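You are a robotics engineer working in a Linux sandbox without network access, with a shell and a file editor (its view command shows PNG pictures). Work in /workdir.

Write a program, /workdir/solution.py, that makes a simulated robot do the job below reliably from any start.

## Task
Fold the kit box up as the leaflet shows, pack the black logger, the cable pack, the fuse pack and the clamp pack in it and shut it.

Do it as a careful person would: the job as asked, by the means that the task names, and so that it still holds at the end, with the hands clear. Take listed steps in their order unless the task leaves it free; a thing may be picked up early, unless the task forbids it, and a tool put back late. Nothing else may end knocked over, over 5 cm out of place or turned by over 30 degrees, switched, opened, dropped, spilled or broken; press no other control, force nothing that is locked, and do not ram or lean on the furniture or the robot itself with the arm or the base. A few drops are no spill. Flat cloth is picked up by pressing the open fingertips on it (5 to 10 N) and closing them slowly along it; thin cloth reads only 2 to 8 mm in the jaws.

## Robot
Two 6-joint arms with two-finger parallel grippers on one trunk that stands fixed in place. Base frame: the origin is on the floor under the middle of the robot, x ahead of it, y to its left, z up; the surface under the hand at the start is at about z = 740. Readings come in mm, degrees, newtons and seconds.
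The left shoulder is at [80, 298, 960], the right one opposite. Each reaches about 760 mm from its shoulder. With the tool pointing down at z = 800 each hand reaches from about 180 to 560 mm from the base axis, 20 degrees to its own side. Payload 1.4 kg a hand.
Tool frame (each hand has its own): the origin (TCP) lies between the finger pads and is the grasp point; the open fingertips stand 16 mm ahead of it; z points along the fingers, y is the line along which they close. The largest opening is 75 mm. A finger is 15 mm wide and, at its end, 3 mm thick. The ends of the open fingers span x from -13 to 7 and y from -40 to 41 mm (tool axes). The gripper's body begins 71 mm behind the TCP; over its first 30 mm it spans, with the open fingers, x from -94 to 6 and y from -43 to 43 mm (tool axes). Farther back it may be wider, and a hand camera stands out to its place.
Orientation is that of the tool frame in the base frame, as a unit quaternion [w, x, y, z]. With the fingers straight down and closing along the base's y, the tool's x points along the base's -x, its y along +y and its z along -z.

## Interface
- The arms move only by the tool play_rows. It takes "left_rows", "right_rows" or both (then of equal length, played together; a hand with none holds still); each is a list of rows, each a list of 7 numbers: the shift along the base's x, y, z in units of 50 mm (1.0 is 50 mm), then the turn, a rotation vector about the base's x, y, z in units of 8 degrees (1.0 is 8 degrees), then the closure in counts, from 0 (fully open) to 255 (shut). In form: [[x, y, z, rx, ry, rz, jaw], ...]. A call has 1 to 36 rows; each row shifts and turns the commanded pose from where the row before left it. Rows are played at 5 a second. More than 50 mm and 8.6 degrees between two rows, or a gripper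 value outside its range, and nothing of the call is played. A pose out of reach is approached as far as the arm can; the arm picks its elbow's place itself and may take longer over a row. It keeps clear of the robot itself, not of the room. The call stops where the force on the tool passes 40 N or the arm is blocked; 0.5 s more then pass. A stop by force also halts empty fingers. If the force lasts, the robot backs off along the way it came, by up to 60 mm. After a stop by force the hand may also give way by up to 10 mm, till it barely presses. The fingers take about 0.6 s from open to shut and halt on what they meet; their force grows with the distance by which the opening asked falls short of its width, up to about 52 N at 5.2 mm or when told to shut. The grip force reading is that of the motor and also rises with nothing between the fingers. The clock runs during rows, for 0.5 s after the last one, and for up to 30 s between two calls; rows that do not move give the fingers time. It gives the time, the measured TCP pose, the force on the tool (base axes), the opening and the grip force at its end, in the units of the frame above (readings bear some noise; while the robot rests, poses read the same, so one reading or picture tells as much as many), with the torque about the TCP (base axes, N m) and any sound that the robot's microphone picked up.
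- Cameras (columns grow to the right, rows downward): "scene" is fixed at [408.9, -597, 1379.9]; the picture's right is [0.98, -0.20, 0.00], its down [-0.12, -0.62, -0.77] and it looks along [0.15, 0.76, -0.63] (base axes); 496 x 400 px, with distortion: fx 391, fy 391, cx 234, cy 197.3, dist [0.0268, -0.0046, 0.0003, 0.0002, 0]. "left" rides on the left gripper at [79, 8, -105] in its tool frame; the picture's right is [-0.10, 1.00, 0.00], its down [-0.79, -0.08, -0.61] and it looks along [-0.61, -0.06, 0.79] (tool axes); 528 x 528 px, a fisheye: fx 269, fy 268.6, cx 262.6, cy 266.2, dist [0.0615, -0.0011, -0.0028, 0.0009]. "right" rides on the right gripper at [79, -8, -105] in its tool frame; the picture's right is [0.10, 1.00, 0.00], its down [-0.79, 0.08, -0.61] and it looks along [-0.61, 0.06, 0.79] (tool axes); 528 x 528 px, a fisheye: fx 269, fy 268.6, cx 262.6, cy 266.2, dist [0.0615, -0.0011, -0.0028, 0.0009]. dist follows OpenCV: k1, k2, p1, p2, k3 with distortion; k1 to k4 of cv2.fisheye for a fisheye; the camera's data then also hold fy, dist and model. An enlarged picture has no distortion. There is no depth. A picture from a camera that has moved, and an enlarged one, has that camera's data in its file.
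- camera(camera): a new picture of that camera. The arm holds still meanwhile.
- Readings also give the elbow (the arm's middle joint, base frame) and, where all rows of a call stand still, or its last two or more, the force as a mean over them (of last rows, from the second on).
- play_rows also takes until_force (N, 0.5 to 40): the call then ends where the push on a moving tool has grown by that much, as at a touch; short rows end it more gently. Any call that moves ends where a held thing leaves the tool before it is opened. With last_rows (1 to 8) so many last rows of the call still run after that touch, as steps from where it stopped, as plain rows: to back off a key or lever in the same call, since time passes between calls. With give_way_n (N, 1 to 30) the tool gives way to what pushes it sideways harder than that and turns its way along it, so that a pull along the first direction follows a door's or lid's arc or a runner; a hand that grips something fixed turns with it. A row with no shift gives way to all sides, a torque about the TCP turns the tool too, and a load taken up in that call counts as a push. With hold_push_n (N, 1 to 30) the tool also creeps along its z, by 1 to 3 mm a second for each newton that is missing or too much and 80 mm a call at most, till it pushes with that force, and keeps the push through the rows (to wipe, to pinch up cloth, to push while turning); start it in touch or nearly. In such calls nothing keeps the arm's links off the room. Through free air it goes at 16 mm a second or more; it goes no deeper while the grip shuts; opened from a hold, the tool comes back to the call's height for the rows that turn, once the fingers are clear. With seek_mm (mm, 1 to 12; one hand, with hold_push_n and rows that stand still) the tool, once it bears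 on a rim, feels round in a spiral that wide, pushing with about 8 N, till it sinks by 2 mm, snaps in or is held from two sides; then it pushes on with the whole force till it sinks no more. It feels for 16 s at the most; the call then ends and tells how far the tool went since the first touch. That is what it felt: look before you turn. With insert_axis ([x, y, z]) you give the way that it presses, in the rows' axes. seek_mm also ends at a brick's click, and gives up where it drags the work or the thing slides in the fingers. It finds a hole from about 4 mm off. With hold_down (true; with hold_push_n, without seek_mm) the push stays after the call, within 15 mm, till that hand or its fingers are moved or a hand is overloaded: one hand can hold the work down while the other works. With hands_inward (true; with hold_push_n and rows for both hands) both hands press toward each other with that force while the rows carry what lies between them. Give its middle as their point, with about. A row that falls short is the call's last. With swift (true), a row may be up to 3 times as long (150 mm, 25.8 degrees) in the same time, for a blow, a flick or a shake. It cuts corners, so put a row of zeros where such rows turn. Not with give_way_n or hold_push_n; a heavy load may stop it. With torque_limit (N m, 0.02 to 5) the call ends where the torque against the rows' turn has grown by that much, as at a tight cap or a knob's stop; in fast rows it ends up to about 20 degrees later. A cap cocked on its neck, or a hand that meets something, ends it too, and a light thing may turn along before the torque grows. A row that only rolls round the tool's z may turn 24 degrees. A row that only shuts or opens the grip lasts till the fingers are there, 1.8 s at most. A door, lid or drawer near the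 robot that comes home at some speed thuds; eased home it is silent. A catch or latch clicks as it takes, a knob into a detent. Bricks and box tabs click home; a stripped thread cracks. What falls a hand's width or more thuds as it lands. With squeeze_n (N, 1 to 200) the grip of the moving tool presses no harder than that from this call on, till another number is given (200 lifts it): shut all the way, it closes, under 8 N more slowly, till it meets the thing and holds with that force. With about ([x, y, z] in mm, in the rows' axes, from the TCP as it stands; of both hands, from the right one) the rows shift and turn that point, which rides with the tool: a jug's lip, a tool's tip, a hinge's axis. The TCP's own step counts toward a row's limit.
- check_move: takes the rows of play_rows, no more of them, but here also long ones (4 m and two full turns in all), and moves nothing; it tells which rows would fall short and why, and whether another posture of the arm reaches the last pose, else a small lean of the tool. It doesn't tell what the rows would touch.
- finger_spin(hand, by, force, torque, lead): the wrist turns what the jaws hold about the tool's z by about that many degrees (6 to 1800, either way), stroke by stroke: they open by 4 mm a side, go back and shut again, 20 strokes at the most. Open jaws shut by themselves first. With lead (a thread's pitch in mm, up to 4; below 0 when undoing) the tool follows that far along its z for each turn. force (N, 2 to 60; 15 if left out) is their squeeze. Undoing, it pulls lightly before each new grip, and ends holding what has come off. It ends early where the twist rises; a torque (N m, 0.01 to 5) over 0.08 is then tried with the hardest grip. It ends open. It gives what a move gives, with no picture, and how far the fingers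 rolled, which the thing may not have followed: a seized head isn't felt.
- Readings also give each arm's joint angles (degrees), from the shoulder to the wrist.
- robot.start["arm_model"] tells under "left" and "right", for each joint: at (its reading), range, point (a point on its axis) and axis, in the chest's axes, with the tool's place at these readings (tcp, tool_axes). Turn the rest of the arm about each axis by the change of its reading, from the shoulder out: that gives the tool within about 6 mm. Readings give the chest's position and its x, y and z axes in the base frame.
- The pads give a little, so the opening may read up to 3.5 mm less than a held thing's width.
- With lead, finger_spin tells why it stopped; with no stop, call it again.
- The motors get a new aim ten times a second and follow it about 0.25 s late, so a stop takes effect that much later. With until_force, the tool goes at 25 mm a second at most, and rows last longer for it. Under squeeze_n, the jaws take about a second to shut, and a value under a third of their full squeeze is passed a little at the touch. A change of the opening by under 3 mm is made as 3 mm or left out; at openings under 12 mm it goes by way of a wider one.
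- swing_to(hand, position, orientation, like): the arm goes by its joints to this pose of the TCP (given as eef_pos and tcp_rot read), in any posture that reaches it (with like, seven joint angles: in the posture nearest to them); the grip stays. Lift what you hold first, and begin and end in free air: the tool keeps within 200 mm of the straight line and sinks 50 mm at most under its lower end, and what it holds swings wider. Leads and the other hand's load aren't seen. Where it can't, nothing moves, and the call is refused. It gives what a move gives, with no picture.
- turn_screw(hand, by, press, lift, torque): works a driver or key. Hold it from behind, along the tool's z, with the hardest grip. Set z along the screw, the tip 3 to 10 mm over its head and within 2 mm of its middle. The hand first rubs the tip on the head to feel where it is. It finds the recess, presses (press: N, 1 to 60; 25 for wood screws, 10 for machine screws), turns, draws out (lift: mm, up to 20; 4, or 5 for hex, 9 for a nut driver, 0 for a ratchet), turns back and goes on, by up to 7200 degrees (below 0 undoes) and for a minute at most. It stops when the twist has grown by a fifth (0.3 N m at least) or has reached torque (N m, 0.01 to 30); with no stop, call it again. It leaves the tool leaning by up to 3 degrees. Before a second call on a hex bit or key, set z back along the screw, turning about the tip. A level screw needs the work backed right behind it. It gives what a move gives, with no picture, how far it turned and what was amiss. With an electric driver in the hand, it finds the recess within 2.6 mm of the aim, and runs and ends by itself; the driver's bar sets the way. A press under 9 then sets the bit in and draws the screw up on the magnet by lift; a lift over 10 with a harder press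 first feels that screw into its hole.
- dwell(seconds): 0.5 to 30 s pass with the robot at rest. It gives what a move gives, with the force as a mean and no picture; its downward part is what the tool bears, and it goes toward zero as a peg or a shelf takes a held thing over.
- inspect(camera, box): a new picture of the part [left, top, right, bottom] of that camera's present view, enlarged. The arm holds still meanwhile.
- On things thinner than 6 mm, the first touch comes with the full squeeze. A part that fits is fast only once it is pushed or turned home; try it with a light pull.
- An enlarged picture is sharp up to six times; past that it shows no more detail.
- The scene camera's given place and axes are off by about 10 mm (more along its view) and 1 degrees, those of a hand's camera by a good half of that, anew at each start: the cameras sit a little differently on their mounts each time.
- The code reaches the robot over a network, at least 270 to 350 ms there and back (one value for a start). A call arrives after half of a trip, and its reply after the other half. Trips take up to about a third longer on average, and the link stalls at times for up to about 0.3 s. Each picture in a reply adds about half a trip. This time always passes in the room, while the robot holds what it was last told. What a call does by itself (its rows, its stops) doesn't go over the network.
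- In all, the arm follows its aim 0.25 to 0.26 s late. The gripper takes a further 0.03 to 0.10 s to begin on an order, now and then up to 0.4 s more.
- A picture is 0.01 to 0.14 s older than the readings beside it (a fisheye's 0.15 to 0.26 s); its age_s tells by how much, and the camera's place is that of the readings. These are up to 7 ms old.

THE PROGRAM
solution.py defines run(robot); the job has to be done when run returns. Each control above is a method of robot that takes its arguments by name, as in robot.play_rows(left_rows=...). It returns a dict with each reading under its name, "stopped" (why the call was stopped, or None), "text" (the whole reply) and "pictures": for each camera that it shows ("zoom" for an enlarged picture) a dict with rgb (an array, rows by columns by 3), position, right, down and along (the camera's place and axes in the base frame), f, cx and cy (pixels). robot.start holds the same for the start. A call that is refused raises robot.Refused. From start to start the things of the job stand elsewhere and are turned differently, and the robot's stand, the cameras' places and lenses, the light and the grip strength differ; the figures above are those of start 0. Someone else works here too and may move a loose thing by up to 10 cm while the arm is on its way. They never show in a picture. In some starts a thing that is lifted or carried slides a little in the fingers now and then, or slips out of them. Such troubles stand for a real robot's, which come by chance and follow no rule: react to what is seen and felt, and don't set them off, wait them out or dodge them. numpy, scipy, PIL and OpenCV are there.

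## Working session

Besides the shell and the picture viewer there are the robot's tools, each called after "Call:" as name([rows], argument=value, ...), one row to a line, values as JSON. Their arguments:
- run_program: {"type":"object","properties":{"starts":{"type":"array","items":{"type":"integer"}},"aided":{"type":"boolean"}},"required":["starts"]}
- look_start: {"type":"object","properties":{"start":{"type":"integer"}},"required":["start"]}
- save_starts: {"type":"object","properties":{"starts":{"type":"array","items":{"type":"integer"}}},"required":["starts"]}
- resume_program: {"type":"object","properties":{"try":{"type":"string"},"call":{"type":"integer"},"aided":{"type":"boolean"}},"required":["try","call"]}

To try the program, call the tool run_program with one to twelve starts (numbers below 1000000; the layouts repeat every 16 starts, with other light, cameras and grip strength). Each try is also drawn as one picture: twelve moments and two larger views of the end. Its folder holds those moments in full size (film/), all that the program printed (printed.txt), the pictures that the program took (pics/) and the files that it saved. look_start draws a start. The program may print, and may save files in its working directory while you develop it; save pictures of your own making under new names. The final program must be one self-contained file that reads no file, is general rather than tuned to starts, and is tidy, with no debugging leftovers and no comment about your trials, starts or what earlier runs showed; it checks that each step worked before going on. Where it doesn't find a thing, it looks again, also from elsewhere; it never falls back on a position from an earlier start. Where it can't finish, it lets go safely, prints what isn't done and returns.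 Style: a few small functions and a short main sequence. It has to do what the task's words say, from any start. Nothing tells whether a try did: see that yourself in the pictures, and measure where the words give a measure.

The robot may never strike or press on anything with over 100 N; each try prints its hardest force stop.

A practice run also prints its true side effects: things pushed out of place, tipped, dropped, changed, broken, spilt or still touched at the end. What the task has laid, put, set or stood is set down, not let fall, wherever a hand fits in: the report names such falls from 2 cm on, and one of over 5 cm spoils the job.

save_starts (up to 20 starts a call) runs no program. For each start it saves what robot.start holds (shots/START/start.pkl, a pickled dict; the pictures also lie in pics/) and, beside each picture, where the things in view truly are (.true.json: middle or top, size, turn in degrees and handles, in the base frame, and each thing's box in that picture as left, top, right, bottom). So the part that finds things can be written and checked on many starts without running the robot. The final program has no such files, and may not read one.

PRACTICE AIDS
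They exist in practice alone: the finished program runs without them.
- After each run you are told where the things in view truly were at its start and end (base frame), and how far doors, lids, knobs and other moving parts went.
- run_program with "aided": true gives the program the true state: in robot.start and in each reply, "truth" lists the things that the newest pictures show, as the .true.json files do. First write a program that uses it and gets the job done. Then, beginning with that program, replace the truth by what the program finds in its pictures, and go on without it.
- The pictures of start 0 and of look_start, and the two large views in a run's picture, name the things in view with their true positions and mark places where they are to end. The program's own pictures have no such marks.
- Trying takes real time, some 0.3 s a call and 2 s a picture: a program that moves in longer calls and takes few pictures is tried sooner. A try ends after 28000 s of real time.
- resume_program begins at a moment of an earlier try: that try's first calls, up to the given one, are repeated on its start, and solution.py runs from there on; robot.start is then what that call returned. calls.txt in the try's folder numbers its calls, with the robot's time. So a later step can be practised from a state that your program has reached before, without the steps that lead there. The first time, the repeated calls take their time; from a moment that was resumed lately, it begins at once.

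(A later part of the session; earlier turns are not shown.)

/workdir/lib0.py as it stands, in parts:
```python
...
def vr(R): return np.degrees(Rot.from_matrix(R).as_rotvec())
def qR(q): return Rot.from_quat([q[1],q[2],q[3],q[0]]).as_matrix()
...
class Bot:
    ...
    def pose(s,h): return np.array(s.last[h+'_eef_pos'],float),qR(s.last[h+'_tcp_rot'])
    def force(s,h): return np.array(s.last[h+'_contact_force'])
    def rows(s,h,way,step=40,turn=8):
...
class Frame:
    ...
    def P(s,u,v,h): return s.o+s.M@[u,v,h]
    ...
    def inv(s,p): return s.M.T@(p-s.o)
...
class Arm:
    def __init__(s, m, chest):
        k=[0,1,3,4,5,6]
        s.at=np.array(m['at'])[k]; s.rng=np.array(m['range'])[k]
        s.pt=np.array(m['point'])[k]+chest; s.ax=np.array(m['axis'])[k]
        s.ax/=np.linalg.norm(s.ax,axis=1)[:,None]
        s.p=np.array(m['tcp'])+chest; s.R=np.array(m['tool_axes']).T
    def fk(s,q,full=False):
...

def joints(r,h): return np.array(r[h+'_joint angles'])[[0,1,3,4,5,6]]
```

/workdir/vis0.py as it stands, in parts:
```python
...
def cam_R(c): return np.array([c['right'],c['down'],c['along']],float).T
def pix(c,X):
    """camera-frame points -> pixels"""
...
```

```bash
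cd /workdir; cat > a4.py <<'EOF'
exec(open('lib0.py').read()); exec(open('vis0.py').read())
np.set_printoptions(precision=2)
data=pickle.load(open('cal.pkl','rb'))
def grav(P,A,p,R):
    # rough masses at link centres
    pts=[(P[1]+P[2])/2,(P[2]+P[3])/2,(P[3]+P[4])/2,(P[4]+P[5])/2,p+R@[-40,0,-80]]; m=[1.4,1.0,.45,.4,.7]
    return np.array([sum(A[j]@np.cross((pts[k]-P[j])/1000,[0,0,-9.81*m[k]]) for k in range(max(0,j-1),5)) for j in range(6)])
if __name__=='__main__':
  for st,L in data.items():
    d=pickle.load(open(f'shots/{st}/start.pkl','rb'))
    for h in ('left','right'):
        arm=Arm(d['arm_model'][h],np.array(d['chest position']))
        rows=[];Y=[];lag=[];fk=[];G=[];DQ=[];qp=None
        for l in L:
            if l['cam']!=h: continue
            q=joints(l['read'],h); p,R,P,A=arm.fk(q,True); tp=np.array(l['read'][h+'_eef_pos']);tR=qR(l['read'][h+'_tcp_rot'])
            fk.append(np.r_[p-tp,vr(R@tR.T)])
            J=np.vstack([np.cross(A,tp-P).T*np.pi/180,A.T])
            cp,cR=l['cmd'][h]; lg=np.linalg.solve(J,np.r_[cp-tp,vr(cR@tR.T)]); lag.append(lg); g=grav(P,A,p,R); G.append(g)
            DQ.append(q-qp if qp is not None else q*0); qp=q
            c=l['pic']; Rt,pt,n,sd=l['fit']
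            if n<90 or sd[3:].max()>.8: continue
            tpc=cam_R(c).T@(tp-c['position'])
            y=np.r_[pt+Rt@tpc-tp,vr(Rt@cam_R(c).T)]
            Mc=np.zeros((6,6)); Mc[:3,:3]=tR; Mc[3:,3:]=tR
            rows.append((J,Mc,g,np.sign(lg),q)); Y.append(y)
        W=np.r_[1,1,1,4,4,4]
        print(st,h,len(Y),'fk err',np.abs(fk).max(0))
        for name,f in (('off',lambda J,M,g,s,q:[J,M]),('off+sag',lambda J,M,g,s,q:[J,M,(J*g)[:,1:]]),('off+sag+play(g)',lambda J,M,g,s,q:[J,M,(J*g)[:,1:],(J*np.tanh(g/.05))[:,3:]]),('off+sag+play(dir)',lambda J,M,g,s,q:[J,M,(J*g)[:,1:],J*s]),('all',lambda J,M,g,s,q:[J,M,(J*g)[:,1:],(J*np.tanh(g/.05))[:,3:],J*s])):
            X=np.vstack([np.hstack(f(*r))*W[:,None] for r in rows]); y=np.concatenate([v*W for v in Y])
            x=np.linalg.solve(X.T@X+.01*np.eye(X.shape[1]),X.T@y); res=(y-X@x).reshape(-1,6)/W
            print('  ',name,res.std(0), x if name=='all' else '')
        lag=np.array(lag);DQ=np.array(DQ)
        print('   lag+',np.array([np.median(lag[DQ[:,j]>4,j]) for j in range(6)]),'lag-',np.array([np.median(lag[DQ[:,j]<-4,j]) for j in range(6)]),'sd',np.array([np.std(lag[DQ[:,j]>4,j]) for j in range(6)]))
EOF
python3 a4.py
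```

```text
13 left 21 fk err [0.59 0.56 0.67 0.12 0.14 0.08]
   off [1.44 1.59 1.1  0.23 0.26 0.23] 
   off+sag [0.84 1.38 0.99 0.21 0.18 0.22] 
   off+sag+play(g) [0.78 1.39 0.99 0.21 0.17 0.22] 
   off+sag+play(dir) [0.49 1.02 0.57 0.19 0.09 0.13] 
   all [0.46 1.03 0.58 0.18 0.09 0.12] [ 0.49  0.68 -0.63  1.69  2.8   3.89  2.47 -4.61  0.39  0.33  0.16  2.76  0.01 -0.17  0.66 -0.18 -0.02  0.05 -0.01 -0.88 -0.21 -0.15 -0.07 -0.13 -0.11 -0.18]
   lag+ [0.6  1.32 0.59 0.99 1.31 0.9 ] lag- [-0.19 -1.67 -1.03 -1.06 -1.14 -1.06] sd [0.22 1.28 0.62 0.25 0.79 0.11]
13 right 20 fk err [0.53 0.5  0.81 0.14 0.1  0.09]
   off [1.18 1.17 1.48 0.21 0.21 0.23] 
   off+sag [1.15 1.19 1.41 0.2  0.15 0.23] 
   off+sag+play(g) [1.12 1.2  1.42 0.18 0.15 0.23] 
   off+sag+play(dir) [0.9  0.86 1.23 0.18 0.13 0.19] 
   all [0.87 0.86 1.23 0.17 0.13 0.19] [ 0.1  -0.26  0.64 -5.72  0.1  -4.42 -3.04 -0.35  5.59 -0.35  0.21  0.94  0.05 -0.11  0.24 -0.02 -0.18  5.49  0.13 -0.34 -0.12 -0.14 -0.04 -0.1  -0.05 -0.14]
   lag+ [0.34 1.35 0.67 0.9  1.16 1.16] lag- [ 0.11 -1.41 -1.05 -0.98 -0.76 -0.53] sd [0.34 1.54 0.5  1.45 0.13 0.26]
8 left 15 fk err [0.77 0.61 0.55 0.12 0.13 0.1 ]
   off [0.71 1.1  0.82 0.18 0.22 0.21] 
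   off+sag [0.6  1.07 0.35 0.17 0.19 0.21] 
   off+sag+play(g) [0.59 1.08 0.36 0.17 0.19 0.21] 
   off+sag+play(dir) [0.64 0.62 0.44 0.13 0.18 0.11] 
   all [0.62 0.6  0.46 0.12 0.17 0.1 ] [-0.03 -1.43  1.25 -1.88  0.23  1.11 -8.67 -0.48  2.03 -0.03  0.26  0.57  0.06  0.02  0.09 -0.46 -0.02  0.17  0.08 -0.34 -0.16 -0.07 -0.1  -0.14 -0.16 -0.08]
   lag+ [0.27 1.38 1.07 1.7  1.09 0.7 ] lag- [-0.38 -1.85 -1.35 -0.95 -1.04 -0.86] sd [0.24 0.41 0.69 0.39 0.15 0.33]
8 right 21 fk err [0.65 0.63 0.7  0.1  0.08 0.11]
   off [1.   0.97 1.28 0.16 0.2  0.24] 
   off+sag [1.01 0.95 1.13 0.17 0.14 0.23] 
   off+sag+play(g) [0.97 0.92 1.12 0.16 0.15 0.22] 
   off+sag+play(dir) [0.82 0.78 0.88 0.1  0.14 0.18] 
   all [0.81 0.78 0.88 0.1  0.14 0.18] [ 0.2  -1.24  1.22 -0.58 -0.1   2.23 15.72  0.56 -9.   -0.33  0.09 -2.58  0.09 -0.14  0.28  0.63 -0.08 -0.42 -0.08  0.3  -0.09 -0.11 -0.02 -0.04 -0.12 -0.1 ]
   lag+ [-0.02  0.97  0.74  0.49  1.18  1.18] lag- [-0.09 -2.12 -0.77 -1.36 -1.18 -0.97] sd [0.21 1.19 0.56 1.37 0.68 0.26]
1 left 18 fk err [0.53 0.43 0.49 0.1  0.1  0.12]
   off [2.17 2.17 2.09 0.21 0.3  0.27] 
   off+sag [1.8  2.04 1.1  0.34 0.32 0.28] 
   off+sag+play(g) [1.68 2.07 1.03 0.32 0.34 0.28] 
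   off+sag+play(dir) [1.66 2.03 1.2  0.35 0.29 0.18] 
   all [1.55 2.08 1.14 0.34 0.29 0.16] [ 0.76 -4.14  4.13 -4.17  0.94  1.21  3.55 -2.44  1.25  0.06  0.13  0.38  0.17 -0.07 -0.5  -0.19 -0.15  0.31  0.23  0.14 -0.08 -0.08 -0.16 -0.23 -0.05 -0.1 ]
   lag+ [0.28 1.51 0.69 1.13 1.13 0.86] lag- [-0.53 -1.7  -1.39 -0.9  -1.01 -1.21] sd [0.17 0.36 0.74 0.3  0.2  0.11]
1 right 20 fk err [0.55 0.66 0.64 0.12 0.2  0.16]
   off [1.02 0.92 1.42 0.17 0.21 0.24] 
   off+sag [0.98 0.88 0.87 0.16 0.19 0.24] 
   off+sag+play(g) [0.97 0.85 0.86 0.16 0.18 0.24] 
   off+sag+play(dir) [0.72 0.53 0.81 0.15 0.17 0.18] 
   all [0.69 0.54 0.79 0.15 0.17 0.18] [ 0.52 -2.04  1.96 -1.02  1.59  1.19  3.74 -0.33 -8.71 -0.51 -0.61  1.29  0.12 -0.18  0.47  0.98 -0.07  0.1  -0.02  0.16 -0.13 -0.11 -0.06 -0.07 -0.05 -0.08]
   lag+ [0.33 1.77 0.54 1.26 0.81 0.93] lag- [-0.11 -1.57 -1.69 -0.44 -0.85 -0.92] sd [0.24 0.43 0.37 0.6  0.56 0.09]
```

```bash
cd /workdir
cat > a5.py <<'EOF'
exec(open('lib0.py').read()); exec(open('vis0.py').read())
outs=[]
for st in (13,8,1):
    L=pickle.load(open(f'runs/006_start{st}/log.pkl','rb'))
    for h in ('left','right'):
        ims=[l for l in L if l['cam']==h and l['read'][h+'_gripper_width']>70]
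        l=ims[0];c=l['pic']; tR=qR(l['read'][h+'_tcp_rot']); tp=np.array(l['read'][h+'_eef_pos'])
        Rm=tR.T@cam_R(c); pm=tR.T@(c['position']-tp); print(st,h,pm,vr(Rm),c['f'],c['cx'],c['cy'],c['dist'])
        im=np.max([i['pic']['rgb'] for i in ims],0)
        o=cv2.resize(im[210:390,110:430],None,fx=3,fy=3,interpolation=cv2.INTER_CUBIC)
        for s in(-1,1):
            for P in ([6,37.5,16],[6,40.5,16],[-6,37.5,16],[7,37.5,0],[8,37.5,-20],[9,37.5,-40],[-50,37.5,-32]):
                x=pix(c,(np.array(P)*[1,s,1]-pm)@Rm); cv2.circle(o,(int((x[0]-110+.5)*3),int((x[1]-210+.5)*3)),2,(255,0,0),-1)
        outs.append(o)
cv2.imwrite('v/a.png',np.vstack([np.hstack(outs[i:i+2]) for i in (0,2,4)])[...,::-1])
EOF
python3 a5.py
```

```text
13 left [  78.3    7.6 -104.4] [-28.3 -31.4  91.8] 269.0 262.6 266.2 [ 0.1 -0.  -0.   0. ]
13 right [  80.    -9.2 -104.6] [-30.6 -27.6  81.1] 269.0 262.6 266.2 [ 0.1 -0.  -0.   0. ]
8 left [  79.2    7.3 -103.8] [-28.5 -31.4  91.7] 269.0 262.6 266.2 [ 0.1 -0.  -0.   0. ]
8 right [  77.5   -9.2 -103.5] [-30.6 -27.7  81.1] 269.0 262.6 266.2 [ 0.1 -0.  -0.   0. ]
1 left [  78.2    7.5 -103.9] [-28.5 -31.6  91.7] 269.0 262.6 266.2 [ 0.1 -0.  -0.   0. ]
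1 right [  77.8   -7.7 -104.1] [-30.6 -27.9  81.1] 269.0 262.6 266.2 [ 0.1 -0.  -0.   0. ]
```

View /workdir/v/a.png

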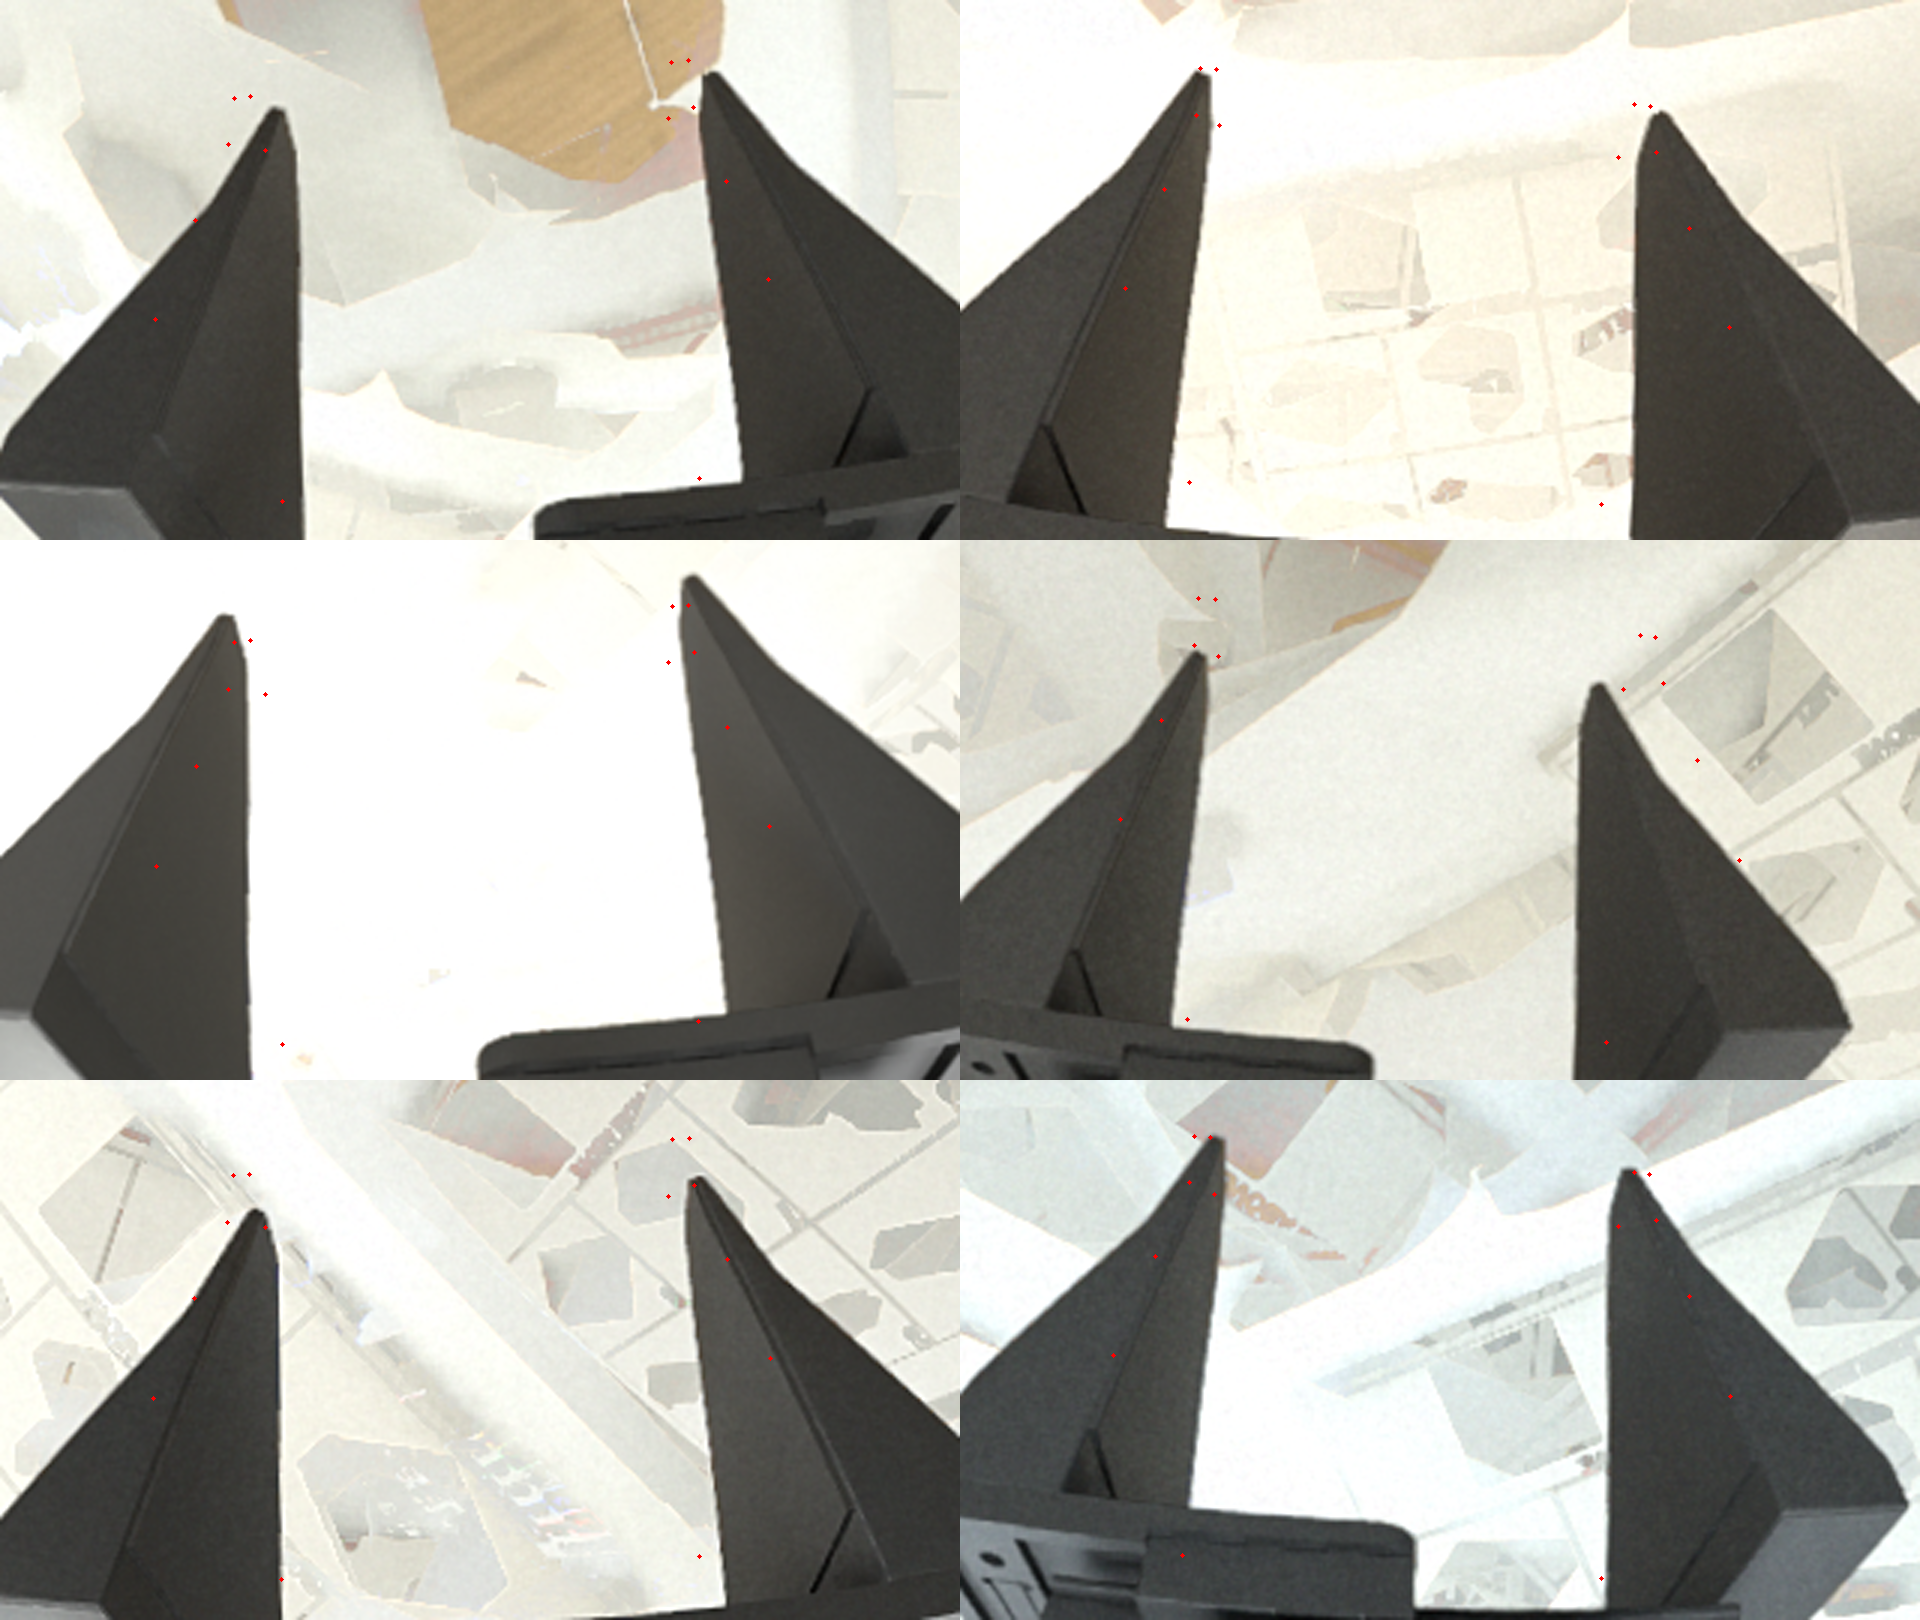

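```bash
cd /workdir; cat > a6.py <<'EOF'
exec(open('lib0.py').read()); exec(open('vis0.py').read())
np.set_printoptions(precision=2)
def tips(gray,guess):
    out=[]
    for g in guess:
        x0,y0=int(g[0])-35,int(g[1])-35
        w=gray[y0:y0+85,x0:x0+70]; lo=np.percentile(w[-12:],10); hi=np.percentile(w[:30],50)
        big=cv2.resize(w,None,fx=4,fy=4,interpolation=cv2.INTER_CUBIC)<(lo+hi)/2
        n,lab=cv2.connectedComponents(big.astype('u1')); k=np.bincount(lab[-1][lab[-1]>0]).argmax()
        ys,xs=np.nonzero(lab==k); top=ys<ys.min()+8
        out.append([x0+(xs[top].mean()+.5)/4-.5,y0+ys.min()/4-.5])
    return np.array(out)
D=[]
for st in range(16):
    d=pickle.load(open(f'shots/{st}/start.pkl','rb'))
    for h in ('left','right'):
        c=d['pictures'][h]; tR=qR(d[h+'_tcp_rot']); tp=np.array(d[h+'_eef_pos'])
        Rm=tR.T@cam_R(c); pm=tR.T@(c['position']-tp)
        g=pix(c,(np.array([[5.5,-39,15.5],[5.5,39,15.5]])-pm)@Rm)
        t=tips(c['rgb'].astype('f4').mean(2),g)
        D.append(np.r_[(t-g).mean(0),np.linalg.norm(t[0]-t[1])/np.linalg.norm(g[0]-g[1]),np.degrees(np.arctan2(*(t[1]-t[0])[::-1])-np.arctan2(*(g[1]-g[0])[::-1]))]); print(st,h,pm,D[-1],c['f'])
print(np.median(D,0),np.std(D,0))
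data=pickle.load(open('cal.pkl','rb'))
for l in data[13][:5]:
    c=l['pic'];h=l['cam']; tR=qR(l['read'][h+'_tcp_rot']); tp=np.array(l['read'][h+'_eef_pos']); print(tR.T@(c['position']-tp),vr(tR.T@cam_R(c)))
EOF
python3 a6.py
```

```text
0 left [  78.79    7.85 -104.22] [-1.9   4.34  1.02  0.44] 269.0
0 right [  78.53   -6.73 -104.36] [ 5.32 12.23  1.13 -0.87] 269.0
1 left [  78.94    8.32 -104.05] [6.76 8.29 1.01 0.61] 269.0
1 right [  78.94   -6.39 -104.52] [ 3.38 -4.76  0.95 -0.13] 269.0
2 left [  79.29    7.07 -104.08] [ -1.1  -12.16   1.08  -0.61] 269.0
2 right [  78.9    -9.81 -104.22] [-6.76 -8.42  0.96 -0.19] 269.0
3 left [  79.3     8.37 -103.75] [ 1.6  -1.77  0.99  0.35] 269.0
3 right [  79.7    -5.99 -104.33] [11.32 10.11  0.98 -0.38] 269.0
4 left [  79.72    7.56 -103.78] [-9.16 -7.44  1.02 -0.69] 269.0
4 right [  80.45   -9.11 -104.44] [-0.33 -3.27  1.03 -0.38] 269.0
5 left [  79.12    8.28 -104.19] [-0.41  0.95  1.01  0.01] 269.0
5 right [  80.13   -6.83 -104.46] [ 6.49 -5.03  0.99  0.27] 269.0
6 left [  78.34    7.77 -104.08] [-5.12  1.53  1.01 -0.11] 269.0
6 right [  78.02   -7.07 -104.53] [-7.3   4.98  0.97  0.32] 269.0
7 left [  79.58    8.18 -103.94] [-1.04  2.03  0.95 -0.22] 269.0
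7 right [  80.59   -7.17 -104.53] [ 1.01 -5.77  1.02 -0.39] 269.0
8 left [  79.4     7.2  -104.17] [ -0.59 -11.41   1.07  -0.16] 269.0
8 right [  78.57   -9.03 -103.05] [-9.38 13.03  0.91 -0.39] 269.0
9 left [  78.69    7.95 -104.16] [ 12.28 -14.98   1.22  -5.08] 269.0
9 right [  78.09   -6.51 -104.19] [  0.81 -12.71   0.98   0.07] 269.0
10 left [  79.81    7.64 -104.06] [ 4.53  1.16  0.99 -0.41] 269.0
10 right [  80.48   -8.58 -104.39] [-0.53 -7.4   1.04  0.57] 269.0
11 left [  79.5     6.93 -103.99] [ 0.75 -4.77  0.97  0.13] 269.0
11 right [  78.5    -9.93 -104.44] [-11.11  -8.3    0.96  -0.28] 269.0
12 left [  79.41    8.38 -103.56] [ 4.56  3.33  0.94 -0.36] 269.0
12 right [  80.41   -6.37 -104.39] [ -7.04 -12.66   1.02   0.04] 269.0
13 left [  78.66    7.07 -103.88] [10.71  0.61  1.   -0.15] 269.0
13 right [  77.82   -9.51 -104.52] [1.02 3.37 1.06 0.11] 269.0
14 left [  78.62    8.25 -103.87] [ 6.89 -2.03  1.03 -0.09] 269.0
14 right [  78.34   -6.37 -104.22] [ 9.02 -2.88  1.04  0.14] 269.0
15 left [  78.8     7.5  -103.98] [ -1.99 -10.02   0.98  -0.36] 269.0
15 right [  77.58   -7.39 -104.45] [-6.31 17.67  1.   -1.27] 269.0
[ 0.21 -2.46  1.01 -0.15] [6.15 8.1  0.06 0.95]
[  78.27    7.63 -104.38] [-28.27 -31.4   91.77]
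[  79.57    7.46 -103.88] [-28.52 -31.22  91.64]
[  79.74    7.04 -103.85] [-28.59 -31.24  91.57]
[  79.7     7.68 -104.19] [-28.49 -31.37  91.73]
[  79.27    7.27 -104.04] [-28.39 -31.35  91.83]
```

```bash
cd /workdir; cat > core.py <<'EOF'
import cv2
import numpy as np
from scipy.ndimage import map_coordinates
from scipy.optimize import least_squares

TABLE = 740.0
HANDS = ("left", "right")
X, Y, Z = np.eye(3)
DOWN = np.diag([-1.0, 1.0, -1.0])
TIP = 16.0
OPEN = 75.0


class Trouble(Exception):
    """A step could not be done."""


# ---------------------------------------------------------------- geometry

def vec(*v):
    return np.array(v, float)


def unit(v):
    return np.asarray(v, float) / np.linalg.norm(v)


def sin(a):
    return np.sin(np.radians(a))


def cos(a):
    return np.cos(np.radians(a))


def rot(v):
    """Rotation matrix of a rotation vector in degrees."""
    return cv2.Rodrigues(np.radians(np.asarray(v, float)))[0]


def rotvec(R):
    return np.degrees(cv2.Rodrigues(np.ascontiguousarray(R))[0].ravel())


def frame(p=(0, 0, 0), R=np.eye(3)):
    T = np.eye(4)
    T[:3, :3], T[:3, 3] = R, p
    return T


def inverse(T):
    return frame(-T[:3, :3].T @ T[:3, 3], T[:3, :3].T)


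def apply(T, P):
    return np.asarray(P, float) @ T[:3, :3].T + T[:3, 3]


def turn_about(point, v):
    R = rot(v)
    return frame(point - R @ point, R)


def nudge(x):
    return frame(x[:3], rot(x[3:6]))


def gap(A, B):
    """Shift and turn that take frame A to frame B."""
    return np.r_[B[:3, 3] - A[:3, 3], rotvec(B[:3, :3] @ A[:3, :3].T)]


def blend(A, B, t):
    d = gap(A, B) * t
    return frame(A[:3, 3] + d[:3], rot(d[3:]) @ A[:3, :3])


def tool(point, along, camera_side, at=(0, 0, 0)):
    """Fingertip frame that points `along` and has its own point `at` on `point`."""
    z = unit(along)
    x = unit(camera_side - z * (z @ camera_side))
    R = np.c_[x, np.cross(z, x), z]
    return frame(point - R @ np.asarray(at, float), R)


# ---------------------------------------------------------------- arms

class Arm:
    """Kinematics of one arm. All its frames have their origin between the fingertips."""

    SLIP = vec(0.3, 1.55, 1.0, 1.05, 1.1, 0.95)
    STIFF = np.radians(vec(80, 80, 80, 20, 20, 20))
    PLAY = 0.11

    def __init__(self, name, start):
        model, chest = start["arm_model"][name], vec(*start["chest position"])
        used = [0, 1, 3, 4, 5, 6]
        self.name = name
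        self.home = np.array(model["at"])[used]
        self.limits = np.array(model["range"])[used] + [2.5, -2.5]
        self.points = np.array(model["point"])[used] + chest
        self.axes = np.array([unit(model["axis"][j]) for j in used])
        axes = np.array(model["tool_axes"])
        self.rest = tool(chest + model["tcp"], axes[2], axes[0], (0, 0, -TIP))
        self.offsets = np.zeros(6)
        self.slip = self.SLIP.copy()
        self.bias = np.zeros(6)
        self.read(start)
        self.aim = self.q.copy()
        self.jaw = self.width
        self.mount = inverse(self.forward(self.q)) @ camera_frame(start["pictures"][name])

    def read(self, reply):
        self.q = np.array(reply[self.name + "_joint angles"])[[0, 1, 3, 4, 5, 6]]
        self.width = reply[self.name + "_gripper_width"]
        self.force = vec(*reply[self.name + "_contact_force"])

    def chain(self, q):
        T, points, axes = np.eye(4), [], []
        for point, axis, angle in zip(self.points, self.axes, q - self.home):
            points.append(apply(T, point))
            axes.append(T[:3, :3] @ axis)
            T = T @ turn_about(point, axis * angle)
        return T @ self.rest, np.array(points), np.array(axes)

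    def forward(self, q):
        return self.chain(q)[0]

    def jacobian(self, q):
        T, points, axes = self.chain(q)
        return T, np.vstack([np.radians(np.cross(axes, T[:3, 3] - points)).T, axes.T])

    def link_angles(self):
        """Joint angles of the links: the readings less the play in the gears."""
        return self.q - self.PLAY * np.clip((self.aim - self.q) / self.SLIP, -1, 1)

    def pose(self):
        return self.forward(self.link_angles() + self.offsets)

    def solve(self, T, q):
        """Joint readings near q that put the fingertips at T, and the miss in mm."""
        weight = vec(1, 1, 1, 2, 2, 2)
        for _ in range(40):
            now, J = self.jacobian(q + self.offsets)
            miss, J = gap(now, T) * weight, J * weight[:, None]
            stuck = np.zeros(6, bool)
            for _ in range(2):
                K = J * ~stuck
                step = np.linalg.solve(K.T @ K + 0.02 * np.eye(6), K.T @ miss)
                stuck = ((q <= self.limits[:, 0]) & (step < 0)) | ((q >= self.limits[:, 1]) & (step > 0))
                if not stuck.any():
                    break
            q = np.clip(q + step * min(1, 15 / max(abs(step).max(), 1e-9)), *self.limits.T)
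            if abs(step).max() < 0.02:
                break
        return q, np.linalg.norm(gap(self.forward(q + self.offsets), T) * weight)

    def posture(self, T):
        """Joint readings for T, found from the usual elbow-up posture."""
        d = T[:3, 3] - self.points[0]
        swing = np.degrees(np.arctan2(d[1], d[0])) * self.axes[0, 2]
        return self.solve(T, vec(swing, 35, 85, 55, 90, 0))

    def path(self, stops, step, turn):
        """Joint readings, jaw opening and push for each row along the stops."""
        q, T, jaw, push = self.q, self.forward(self.q + self.offsets), self.jaw, np.zeros(3)
        rows = []
        for stop in stops:
            d = gap(T, stop.pose)
            n = max(1, int(np.ceil(max(np.linalg.norm(d[:3]) / step, np.linalg.norm(d[3:]) / turn))))
            q0, q1 = q, self.posture(stop.pose)[0] if stop.free else None
            jaw0, jaw = jaw, jaw if stop.jaw is None else stop.jaw
            if stop.free:
                n = max(n, int(abs(q1 - q0).max() / 7) + 1)
            for t in np.arange(1, n + 1) / n:
                q = q0 + t * (q1 - q0) if stop.free else self.solve(blend(T, stop.pose, t), q)[0]
                rows.append((q, jaw0 + t * (jaw - jaw0), push + t * (stop.push - push)))
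            T, push = stop.pose, stop.push
        return rows

    def aims(self, path):
        """Joint commands that lead the wanted angles by the joints' friction and load."""
        at, way, out = self.q.copy(), np.clip((self.aim - self.q - self.bias) / self.slip, -1, 1), []
        for q, jaw, push in path:
            moving = abs(q - at) > 0.1
            way = np.where(moving, np.sign(q - at), way * 0.7)
            at = np.where(moving, q, at)
            torque = np.degrees(self.jacobian(q)[1][:3].T @ push) / 1000
            lead = np.where(moving, way, np.where(abs(torque) > 0.02, np.tanh(torque / self.STIFF), way))
            out.append((q + self.bias + lead * self.slip + torque / self.STIFF, jaw))
        self.way = np.where(moving, way, 0)
        return out

    def rows(self, aims):
        """Rows for play_rows, split where one would be too long."""
        tcp, out = frame((0, 0, -TIP)), []
        for q, jaw in aims:
            d = gap(self.forward(self.aim) @ tcp, self.forward(q) @ tcp)
            n = int(max(np.linalg.norm(d[:3]) / 49, np.linalg.norm(d[3:]) / 8.4)) + 1
            counts = float(np.clip(255 * (1 - jaw / OPEN), 0, 255))
            out.append([[*map(float, d / n / [50, 50, 50, 8, 8, 8]), counts]] * n)
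            self.aim, self.jaw = q, jaw
        return out


class Stop:
    """A place on a hand's way: its frame, jaw opening and the force that it exerts there."""

    def __init__(self, pose, jaw=None, push=(0, 0, 0), free=False):
        self.pose, self.jaw, self.push, self.free = pose, jaw, np.asarray(push, float), free


class Body:
    """Both arms and the calls that move them."""

    def __init__(self, robot):
        self.robot = robot
        self.arms = {h: Arm(h, robot.start) for h in HANDS}
        self.reply = robot.start

    def play(self, aims, **options):
        count = max(len(a) for a in aims.values())
        groups = {h: self.arms[h].rows(a + a[-1:] * (count - len(a))) for h, a in aims.items()}
        rows = {h: [] for h in aims}
        for i in range(count):
            n = max(len(g[i]) for g in groups.values())
            for h, g in groups.items():
                rows[h] += [[v * len(g[i]) / n for v in g[i][0][:6]] + g[i][0][6:]] * n
        total = len(next(iter(rows.values())))
        for i in range(0, total, 36):
            self.reply = self.robot.play_rows(**{h + "_rows": r[i:i + 36] for h, r in rows.items()}, **options)
            for arm in self.arms.values():
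                arm.read(self.reply)
            if self.reply["stopped"]:
                print("STOP", self.reply["stopped"])
                for h in aims:
                    self.arms[h].aim = self.arms[h].q.copy()
                return False
        return True

    def move(self, ways, step=30, turn=6, rest=1, **options):
        """Take each named hand along its stops. False where the robot stopped early."""
        aims = {h: self.arms[h].aims(self.arms[h].path(stops, step, turn)) for h, stops in ways.items()}
        return self.play({h: a + a[-1:] * rest for h, a in aims.items()}, **options)

    def settle(self, hand, pose, within=1.2, tries=3):
        """Correct a hand in free air until it is at the pose."""
        for _ in range(tries):
            if np.linalg.norm(gap(self.arms[hand].pose(), pose)[:3]) < within:
                break
            self.move({hand: [Stop(pose)]})

    def picture(self, hand):
        arm = self.arms[hand]
        shot = dict(self.robot.camera(camera=hand)["pictures"][hand])
        shot.update(hand=hand, q=arm.link_angles(), width=arm.width)
        return shot

    def eye(self, shot):
        """Where the hand camera stood for this picture."""
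        arm = self.arms[shot["hand"]]
        return arm.forward(shot["q"] + arm.offsets) @ arm.mount


# ---------------------------------------------------------------- pictures

def camera_frame(shot):
    return tool(vec(*shot["position"]), vec(*shot["along"]), vec(*shot["right"]))


def project(shot, P):
    """Pixels of points that are given in the camera's own frame."""
    r = np.hypot(P[..., 0], P[..., 1]) + 1e-9
    t = np.arctan2(r, P[..., 2])
    s = t * np.polyval(np.r_[np.array(shot["dist"])[::-1], 1], t * t) / r
    return np.stack([shot["cx"] + shot["f"] * P[..., 0] * s, shot["cy"] + shot["fy"] * P[..., 1] * s], -1)


def sample(image, xy):
    return map_coordinates(image, [xy[..., 1], xy[..., 0]], order=1)


def balanced(shot):
    """The picture scaled so that the table reads white."""
    rgb = shot["rgb"].astype("f4")
    level = rgb.sum(2)
    bright = rgb[level >= np.percentile(level, 80)]
    tint = (bright[:, 0] - bright[:, 2]) / bright.sum(1)
    return rgb / np.median(bright[tint <= np.percentile(tint, 30)], 0)


HALF_OUTLINE = [
    (32, 189.9), (35, 193.2), (65, 193.2), (68, 189.9), (86.1, 189.9), (89.2, 137.2), (93.1, 137.2), (95, 143.9),
    (128.8, 143.9), (139, 123.7), (139, 84.3), (140.8, 84.3), (140.8, -84.3), (139.1, -84.3), (139.1, -120.6),
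    (129.3, -140), (95.3, -140), (88.3, -142.3), (96, -144), (104, -149.7), (114.4, -162), (128.6, -186.9),
    (128.6, -277.5), (88.5, -293.3), (88.3, -300.7), (82.6, -301), (70.7, -341.2)]
OUTLINE = np.array(HALF_OUTLINE + [(-x, y) for x, y in HALF_OUTLINE[::-1]])


def outline_points():
    points, normals = [], []
    for a, b in zip(OUTLINE, np.roll(OUTLINE, -1, 0)):
        n = int(np.linalg.norm(b - a) / 6)
        for t in (np.arange(n) + 0.5) / n if n > 1 else []:
            points.append([*(a + t * (b - a)), 3])
            normals.append(np.cross(Z, unit([*(b - a), 0])))
    return np.array(points), np.array(normals)


def fit_outline(shot, eye, reaches=(30, 18, 10, 5, 3)):
    """Refine the camera's frame over the flat blank. Gives it, and how surely it is known."""
    rgb = balanced(shot)
    brown, light = cv2.GaussianBlur(rgb[..., 0] - rgb[..., 2], (0, 0), 0.7), rgb.mean(2)
    points, normals = outline_points()
    for reach in np.repeat(reaches, 2):
        back = inverse(eye)
        P = apply(back, points)
        xy = project(shot, P)
        along = project(shot, apply(back, points + np.cross(normals, Z))) - xy
        out = along[:, ::-1] * [1, -1] / np.linalg.norm(along, axis=1)[:, None]
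        out *= np.sign(((project(shot, apply(back, points + normals)) - xy) * out).sum(1))[:, None]
        s = np.arange(-reach - 4, reach + 4.1, 0.5)
        line = xy[:, None] + s[:, None] * out[:, None]
        profile = sample(brown, line)
        drop = (profile[:, 6:-10] - profile[:, 10:-6]) * (sample(light, line)[:, 16:] > 0.45)
        i, k = np.arange(len(xy)), drop[:, 1:-1].argmax(1) + 1
        a, b, c = drop[i, k - 1], drop[i, k], drop[i, k + 1]
        found = s[8:-8][k] + 0.25 * np.clip((a - c) / (a - 2 * b + c - 1e-9), -1, 1)
        seen = (b > 0.08) & (np.hypot(*(xy - [shot["cx"], shot["cy"]]).T) < 285)
        J = np.stack([((project(shot, apply(nudge(-0.01 * e), P)) - xy) * out).sum(1) for e in np.eye(6)], 1) * 100
        x = np.zeros(6)
        for _ in range(6):
            w = seen / (1 + ((found - J @ x) * 6 / reach) ** 2) ** 2
            x = np.linalg.solve(J.T @ (J * w[:, None]) + np.diag([0.02] * 3 + [0.2] * 3), J.T @ (w * found))
        eye = eye @ nudge(x)
    good = seen & (abs(found - J @ x) < 1)
    return eye, int(good.sum()), np.linalg.inv(J[good].T @ J[good] / 0.4 ** 2 + 1e-4 * np.eye(6))


def top_view(shot, eye, xs, ys, height=0):
    """The picture laid out on a level plane (rows along x, columns along y), and where it is valid."""
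    P = np.stack([*np.meshgrid(xs, ys, indexing="ij"), np.full((len(xs), len(ys)), TABLE + height)], -1)
    xy = project(shot, apply(inverse(eye), P)).astype("f4")
    inside = (np.hypot(*np.moveaxis(xy - [shot["cx"], shot["cy"]], -1, 0)) < 290) & (xy.min(2) > 1) & (xy.max(2) < 526)
    return cv2.remap(balanced(shot), xy[..., 0], xy[..., 1], cv2.INTER_LINEAR), inside


def find_blank(body, shots):
    """Rough frame of the flat blank, from its brown shape on the table."""
    cell = 5
    xs, ys = np.arange(0, 900, cell), np.arange(-600, 700, cell)
    votes = np.zeros((len(xs), len(ys)), "f4")
    for shot in shots:
        rgb, inside = top_view(shot, body.eye(shot), xs, ys)
        brown = (rgb[..., 0] - rgb[..., 2]) / (rgb.sum(2) + 1e-6) > 0.08
        votes += np.where(brown, 1, -1) * (inside & (rgb.mean(2) > 0.35))
    best = (-np.inf,)
    for yaw in range(-180, 180, 3):
        shape = np.zeros((151, 151), "f4")
        corners = OUTLINE @ rot(Z * yaw)[:2, :2].T / cell + 75
        cv2.fillPoly(shape, [np.round(corners[:, ::-1]).astype("i4")], 1)
        score = cv2.filter2D(votes, -1, shape, borderType=cv2.BORDER_CONSTANT)
        i, j = np.unravel_index(score.argmax(), score.shape)
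        best = max(best, (score[i, j], xs[i], ys[j], yaw))
    return frame((best[1], best[2], TABLE), rot(Z * best[3])), best[0]


def fingertips(shots, mount):
    """Pixels of the two open fingertips, which stay dark in all of these pictures."""
    gray = np.max([balanced(s).mean(2) for s in shots], 0)
    found = []
    for x0, y0 in project(shots[0], apply(inverse(mount), FINGERTIPS)).astype(int) - 35:
        part = gray[y0:y0 + 85, x0:x0 + 70]
        level = (np.percentile(part[-12:], 10) + np.median(part[:30])) / 2
        dark = cv2.resize(part, None, fx=4, fy=4, interpolation=cv2.INTER_CUBIC) < level
        labels = cv2.connectedComponents(dark.astype("u1"))[1]
        rows, columns = np.nonzero(labels == np.bincount(labels[-1][labels[-1] > 0]).argmax())
        found.append([x0 + (columns[rows < rows.min() + 8].mean() + 0.5) / 4 - 0.5, y0 + rows.min() / 4 - 0.5])
    return np.array(found)


FINGERTIPS = np.array([[6.5, -39, 0], [6.5, 39, 0]])


def calibrate(body, shots, blank):
    """Fit joint offsets, camera mounts and the blank's place to pictures of the blank."""
    arms = [body.arms[h] for h in HANDS]
    tips = [fingertips([s for s in shots if s["hand"] == a.name], a.mount) for a in arms]
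    lens = [next(s for s in shots if s["hand"] == a.name) for a in arms]
    views = [s for s in shots if s["count"] > 60]
    floor = np.diag([1.0] * 3 + [0.2 ** 2] * 3)
    whiten = [np.linalg.cholesky(np.linalg.inv(s["spread"] + floor)).T for s in views]
    prior = np.r_[np.tile([1, 2, 2, 3, 3, 3, 6, 6, 6, 0.6, 0.6, 0.6], 2), 1e3, 1e3, 1, 1e3]

    def place(x):
        return blank @ nudge(np.r_[x[24:27], 0, 0, x[27]])

    def misses(x):
        mounts = [a.mount @ nudge(x[12 * i + 6:]) for i, a in enumerate(arms)]
        out = [x / prior]
        for i in (0, 1):
            out.append((project(lens[i], apply(inverse(mounts[i]), FINGERTIPS)) - tips[i]).ravel() / 0.4)
        for shot, W in zip(views, whiten):
            i = HANDS.index(shot["hand"])
            eye = arms[i].forward(shot["q"] + x[12 * i:12 * i + 6]) @ mounts[i]
            out.append(W @ gap(np.eye(4), inverse(place(x) @ shot["seen"]) @ eye))
        return np.concatenate(out)

    x = least_squares(misses, np.zeros(28), loss="soft_l1", f_scale=2).x
    for i, arm in enumerate(arms):
        arm.offsets, arm.mount = x[12 * i:12 * i + 6], arm.mount @ nudge(x[12 * i + 6:])
    return place(x), misses(x)
EOF
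cat > a7.py <<'EOF'
exec(open('core.py').read())
import pickle,json,time
np.set_printoptions(precision=2,suppress=True,linewidth=200)
class Rb: pass
def start_shots(b,st):
    return [dict(st['pictures'][h],hand=h,q=b.arms[h].q,width=75) for h in HANDS]
for st in range(16):
    r=Rb(); r.start=pickle.load(open(f'shots/{st}/start.pkl','rb')); b=Body(r)
    t={t['name']:t for t in json.load(open(f'shots/{st}/pics/000_left.true.json'))['things']}['kit box']
    sh=start_shots(b,r.start); B,sc=find_blank(b,sh)
    print(st,B[:2,3]-t['centre'][:2],(rotvec(B[:3,:3])[2]-t['yaw'])%360-180,sc,[fit_outline(s,inverse(B)@b.eye(s))[1] for s in sh])
    if st in (1,8,13):
        L=pickle.load(open(f'runs/006_start{st}/log.pkl','rb')); S=[]
        for l in L:
            h=l['cam']; s=dict(l['pic'],hand=h,q=np.array(l['read'][h+'_joint angles'])[[0,1,3,4,5,6]],width=l['read'][h+'_gripper_width'])
            s['seen'],s['count'],s['spread']=fit_outline(s,inverse(B)@b.eye(s)); S.append(s)
        S=[s for s in S if s['width']>70]
        t0=time.time();B2,m=calibrate(b,S,B)
        print('  cal',time.time()-t0,B2[:3,3]-t['centre'],(rotvec(B2[:3,:3])[2]-t['yaw'])%360-180,b.arms['left'].offsets,b.arms['right'].offsets,m[28:36],m[36:].reshape(-1,6).std(0),[s['count'] for s in S])
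EOF
python3 a7.py
```

```text
0 [22. 10.] -1.0000000000000853 8343.0 [206, 209]
1 [-14.   9.] 2.0000000000000853 8112.0 [223, 201]
  cal 2.6051509380340576 [ 9.62 -6.97 -1.62] -1.1554310662559146 [ 1.01 -0.12 -0.2  -2.78  0.82 -0.59] [-0.71 -0.08  0.15 -0.54  1.47  2.27] [18.21 23.76 15.59 26.82 19.44 -3.84 -1.81 -8.51] [1.62 3.12 4.46 2.11 1.14 2.13] [108, 147, 96, 98, 175, 117, 159, 121, 173, 83, 187, 129, 129, 147, 178, 76, 115, 102, 104, 96, 122, 125]
2 [-16.   3.] 4.999999999999943 8491.0 [200, 192]
3 [-16.  -4.] -3.0 8653.0 [185, 175]
4 [11.  0.] -4.0 8979.0 [181, 179]
5 [-10.   1.] 2.999999999999943 7532.0 [170, 170]
6 [ 9. 12.] 0.0 8348.0 [142, 181]
7 [11. 33.] -1.0 8401.0 [227, 171]
8 [-8. -3.] 8.526512829121202e-14 8204.0 [208, 205]
  cal 2.9452669620513916 [ 6.7  -1.28 -1.55] -0.43334501857327723 [-0.03  0.08 -0.52 -0.79  0.21  0.21] [-0.38 -0.03 -0.16 -0.44 -0.28 -0.51] [-13.16 -27.36   9.69 -30.13  -5.51  31.23 -33.79  27.51] [ 2.73  5.38 11.35  0.96  1.22  1.04] [142, 93, 69, 148, 114, 90, 101, 105, 138, 58, 92, 190, 113, 171, 199, 128, 154, 132, 82, 145, 158, 142]
9 [-17.   7.] 1.0000000000000853 9129.0 [206, 168]
10 [16.  3.] -3.0000000000000284 9118.0 [214, 185]
11 [-13.   2.] -3.0 7064.0 [223, 204]
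12 [-8. 27.] 0.0 9021.0 [213, 173]
13 [  7. -15.] -1.0000000000000853 8667.0 [201, 197]
  cal 2.170142889022827 [-4.3   3.3  -1.63] 0.31953102798215127 [ 0.3  -0.09  0.31  1.18  2.88  1.64] [ 0.4  -0.15  0.5  -0.16  0.01 -3.07] [28.45  7.05 25.48  7.6  -6.03 12.5  12.6  14.96] [1.67 1.24 4.   1.33 2.33 1.09] [129, 118, 152, 128, 130, 160, 180, 90, 159, 160, 120, 123, 106, 77, 174, 142, 97, 194, 143, 94, 101, 129]
14 [15.  8.] 1.0000000000003126 7894.0 [209, 181]
15 [ -9. -13.] 3.0 8894.0 [191, 188]
```

```bash
cd /workdir; python3 - <<'EOF'
s=open('core.py').read()
s=s.replace("from scipy.optimize import least_squares\n","")
s=s.replace('''    x = least_squares(misses, np.zeros(28), loss="soft_l1", f_scale=2).x
''','''    x = minimise(misses, np.zeros(28))
''')
s=s.replace('''# ---------------------------------------------------------------- arms
''','''def minimise(misses, x):
    """Least squares that gives little weight to misses of more than a few units."""
    for scale in (100, 10, 3):
        r = misses(x)
        J = np.stack([misses(x + 0.02 * e) - r for e in np.eye(len(x))], 1) / 0.02
        step = np.zeros(len(x))
        for _ in range(5):
            w = 1 / (1 + ((r + J @ step) / scale) ** 2)
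            step = -np.linalg.solve(J.T @ (J * w[:, None]), J.T @ (w * r))
        x = x + step
    return x


# ---------------------------------------------------------------- arms
''')
open('core.py','w').write(s)
EOF
python3 a7.py | grep cal
```

```text
  cal 0.7960560321807861 [ 9.59 -6.97 -1.62] -1.1558563677477594 [ 1.01 -0.13 -0.19 -2.79  0.82 -0.59] [-0.71 -0.09  0.15 -0.54  1.47  2.27] [18.18 23.76 15.59 26.82 19.4  -3.86 -1.8  -8.5 ] [1.61 3.12 4.46 2.12 1.14 2.13] [108, 147, 96, 98, 175, 117, 159, 121, 173, 83, 187, 129, 129, 147, 178, 76, 115, 102, 104, 96, 122, 125]
  cal 0.8014218807220459 [ 6.7  -1.28 -1.55] -0.43591256691289004 [-0.03  0.07 -0.52 -0.78  0.21  0.22] [-0.38 -0.03 -0.16 -0.44 -0.28 -0.51] [-13.19 -27.34   9.74 -30.14  -5.52  31.23 -33.78  27.52] [ 2.74  5.38 11.35  0.96  1.23  1.04] [142, 93, 69, 148, 114, 90, 101, 105, 138, 58, 92, 190, 113, 171, 199, 128, 154, 132, 82, 145, 158, 142]
  cal 0.7442207336425781 [-4.4   3.33 -1.62] 0.3229071760471527 [ 0.31 -0.11  0.34  1.18  2.88  1.64] [ 0.41 -0.16  0.51 -0.15  0.01 -3.08] [28.44  7.04 25.46  7.63 -6.05 12.51 12.62 14.97] [1.67 1.24 4.   1.33 2.31 1.1 ] [129, 118, 152, 128, 130, 160, 180, 90, 159, 160, 120, 123, 106, 77, 174, 142, 97, 194, 143, 94, 101, 129]
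```

```bash
cd /workdir; python3 - <<'EOF'
s=open('core.py').read()
s=s.replace('''    x = minimise(misses, np.zeros(28))
''','''    x = minimise(misses, np.zeros(28))
    left_over = misses(x)
''').replace("return place(x), misses(x)","return place(x), left_over")
open('core.py','w').write(s)
EOF
sed -i 's/m\[28:36\]/m[:24]*np.tile([1,2,2,3,3,3,6,6,6,.6,.6,.6],2),m[28:36]/; s/,\[s\[.count.\] for s in S\])/)/' a7.py; python3 a7.py | grep -A1 cal
```

```text
  cal 0.8279449939727783 [ 9.59 -6.97 -1.62] -1.1558563677477594 [ 1.01 -0.13 -0.19 -2.79  0.82 -0.59] [-0.71 -0.09  0.15 -0.54  1.47  2.27] [ 1.01 -0.13 -0.19 -2.79  0.82 -0.59 -4.76 -4.8  -0.08  0.22  0.38 -0.37 -0.71 -0.09  0.15 -0.54  1.47  2.27 -3.05  0.91 -9.11 -0.59  0.27  0.47] [ 1.1  -0.14 -1.65 -0.17  1.39  0.51 -0.57 -0.51] [0.81 0.84 1.03 0.92 1.12 0.73]
2 [-16.   3.] 4.999999999999943 8491.0 [200, 192]
--
  cal 0.8779916763305664 [ 6.7  -1.28 -1.55] -0.43591256691289004 [-0.03  0.07 -0.52 -0.78  0.21  0.22] [-0.38 -0.03 -0.16 -0.44 -0.28 -0.51] [ -0.03   0.07  -0.52  -0.78   0.21   0.22   0.6    4.65   8.9    0.2   -0.1   -0.02  -0.38  -0.03  -0.16  -0.44  -0.28  -0.51   4.83  -6.95 -14.68  -0.07   0.24   0.08] [ 1.   -0.28 -1.01  0.04  0.22 -0.31  0.07 -0.62] [1.06 1.01 0.68 0.78 0.87 1.03]
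9 [-17.   7.] 1.0000000000000853 9129.0 [206, 168]
--
  cal 0.7943315505981445 [-4.4   3.33 -1.62] 0.3229071760471527 [ 0.31 -0.11  0.34  1.18  2.88  1.64] [ 0.41 -0.16  0.51 -0.15  0.01 -3.08] [ 0.31 -0.11  0.34  1.18  2.88  1.64 -4.71 -1.11 -0.98  0.15 -0.51  0.02  0.41 -0.16  0.51 -0.15  0.01 -3.08 -1.7  -2.85  6.97  0.23  0.43 -0.1 ] [ 0.31 -0.04 -0.07 -0.03  0.37 -0.2  -0.92 -0.05] [0.9  0.82 1.   1.32 0.93 1.05]
14 [15.  8.] 1.0000000000003126 7894.0 [209, 181]
```

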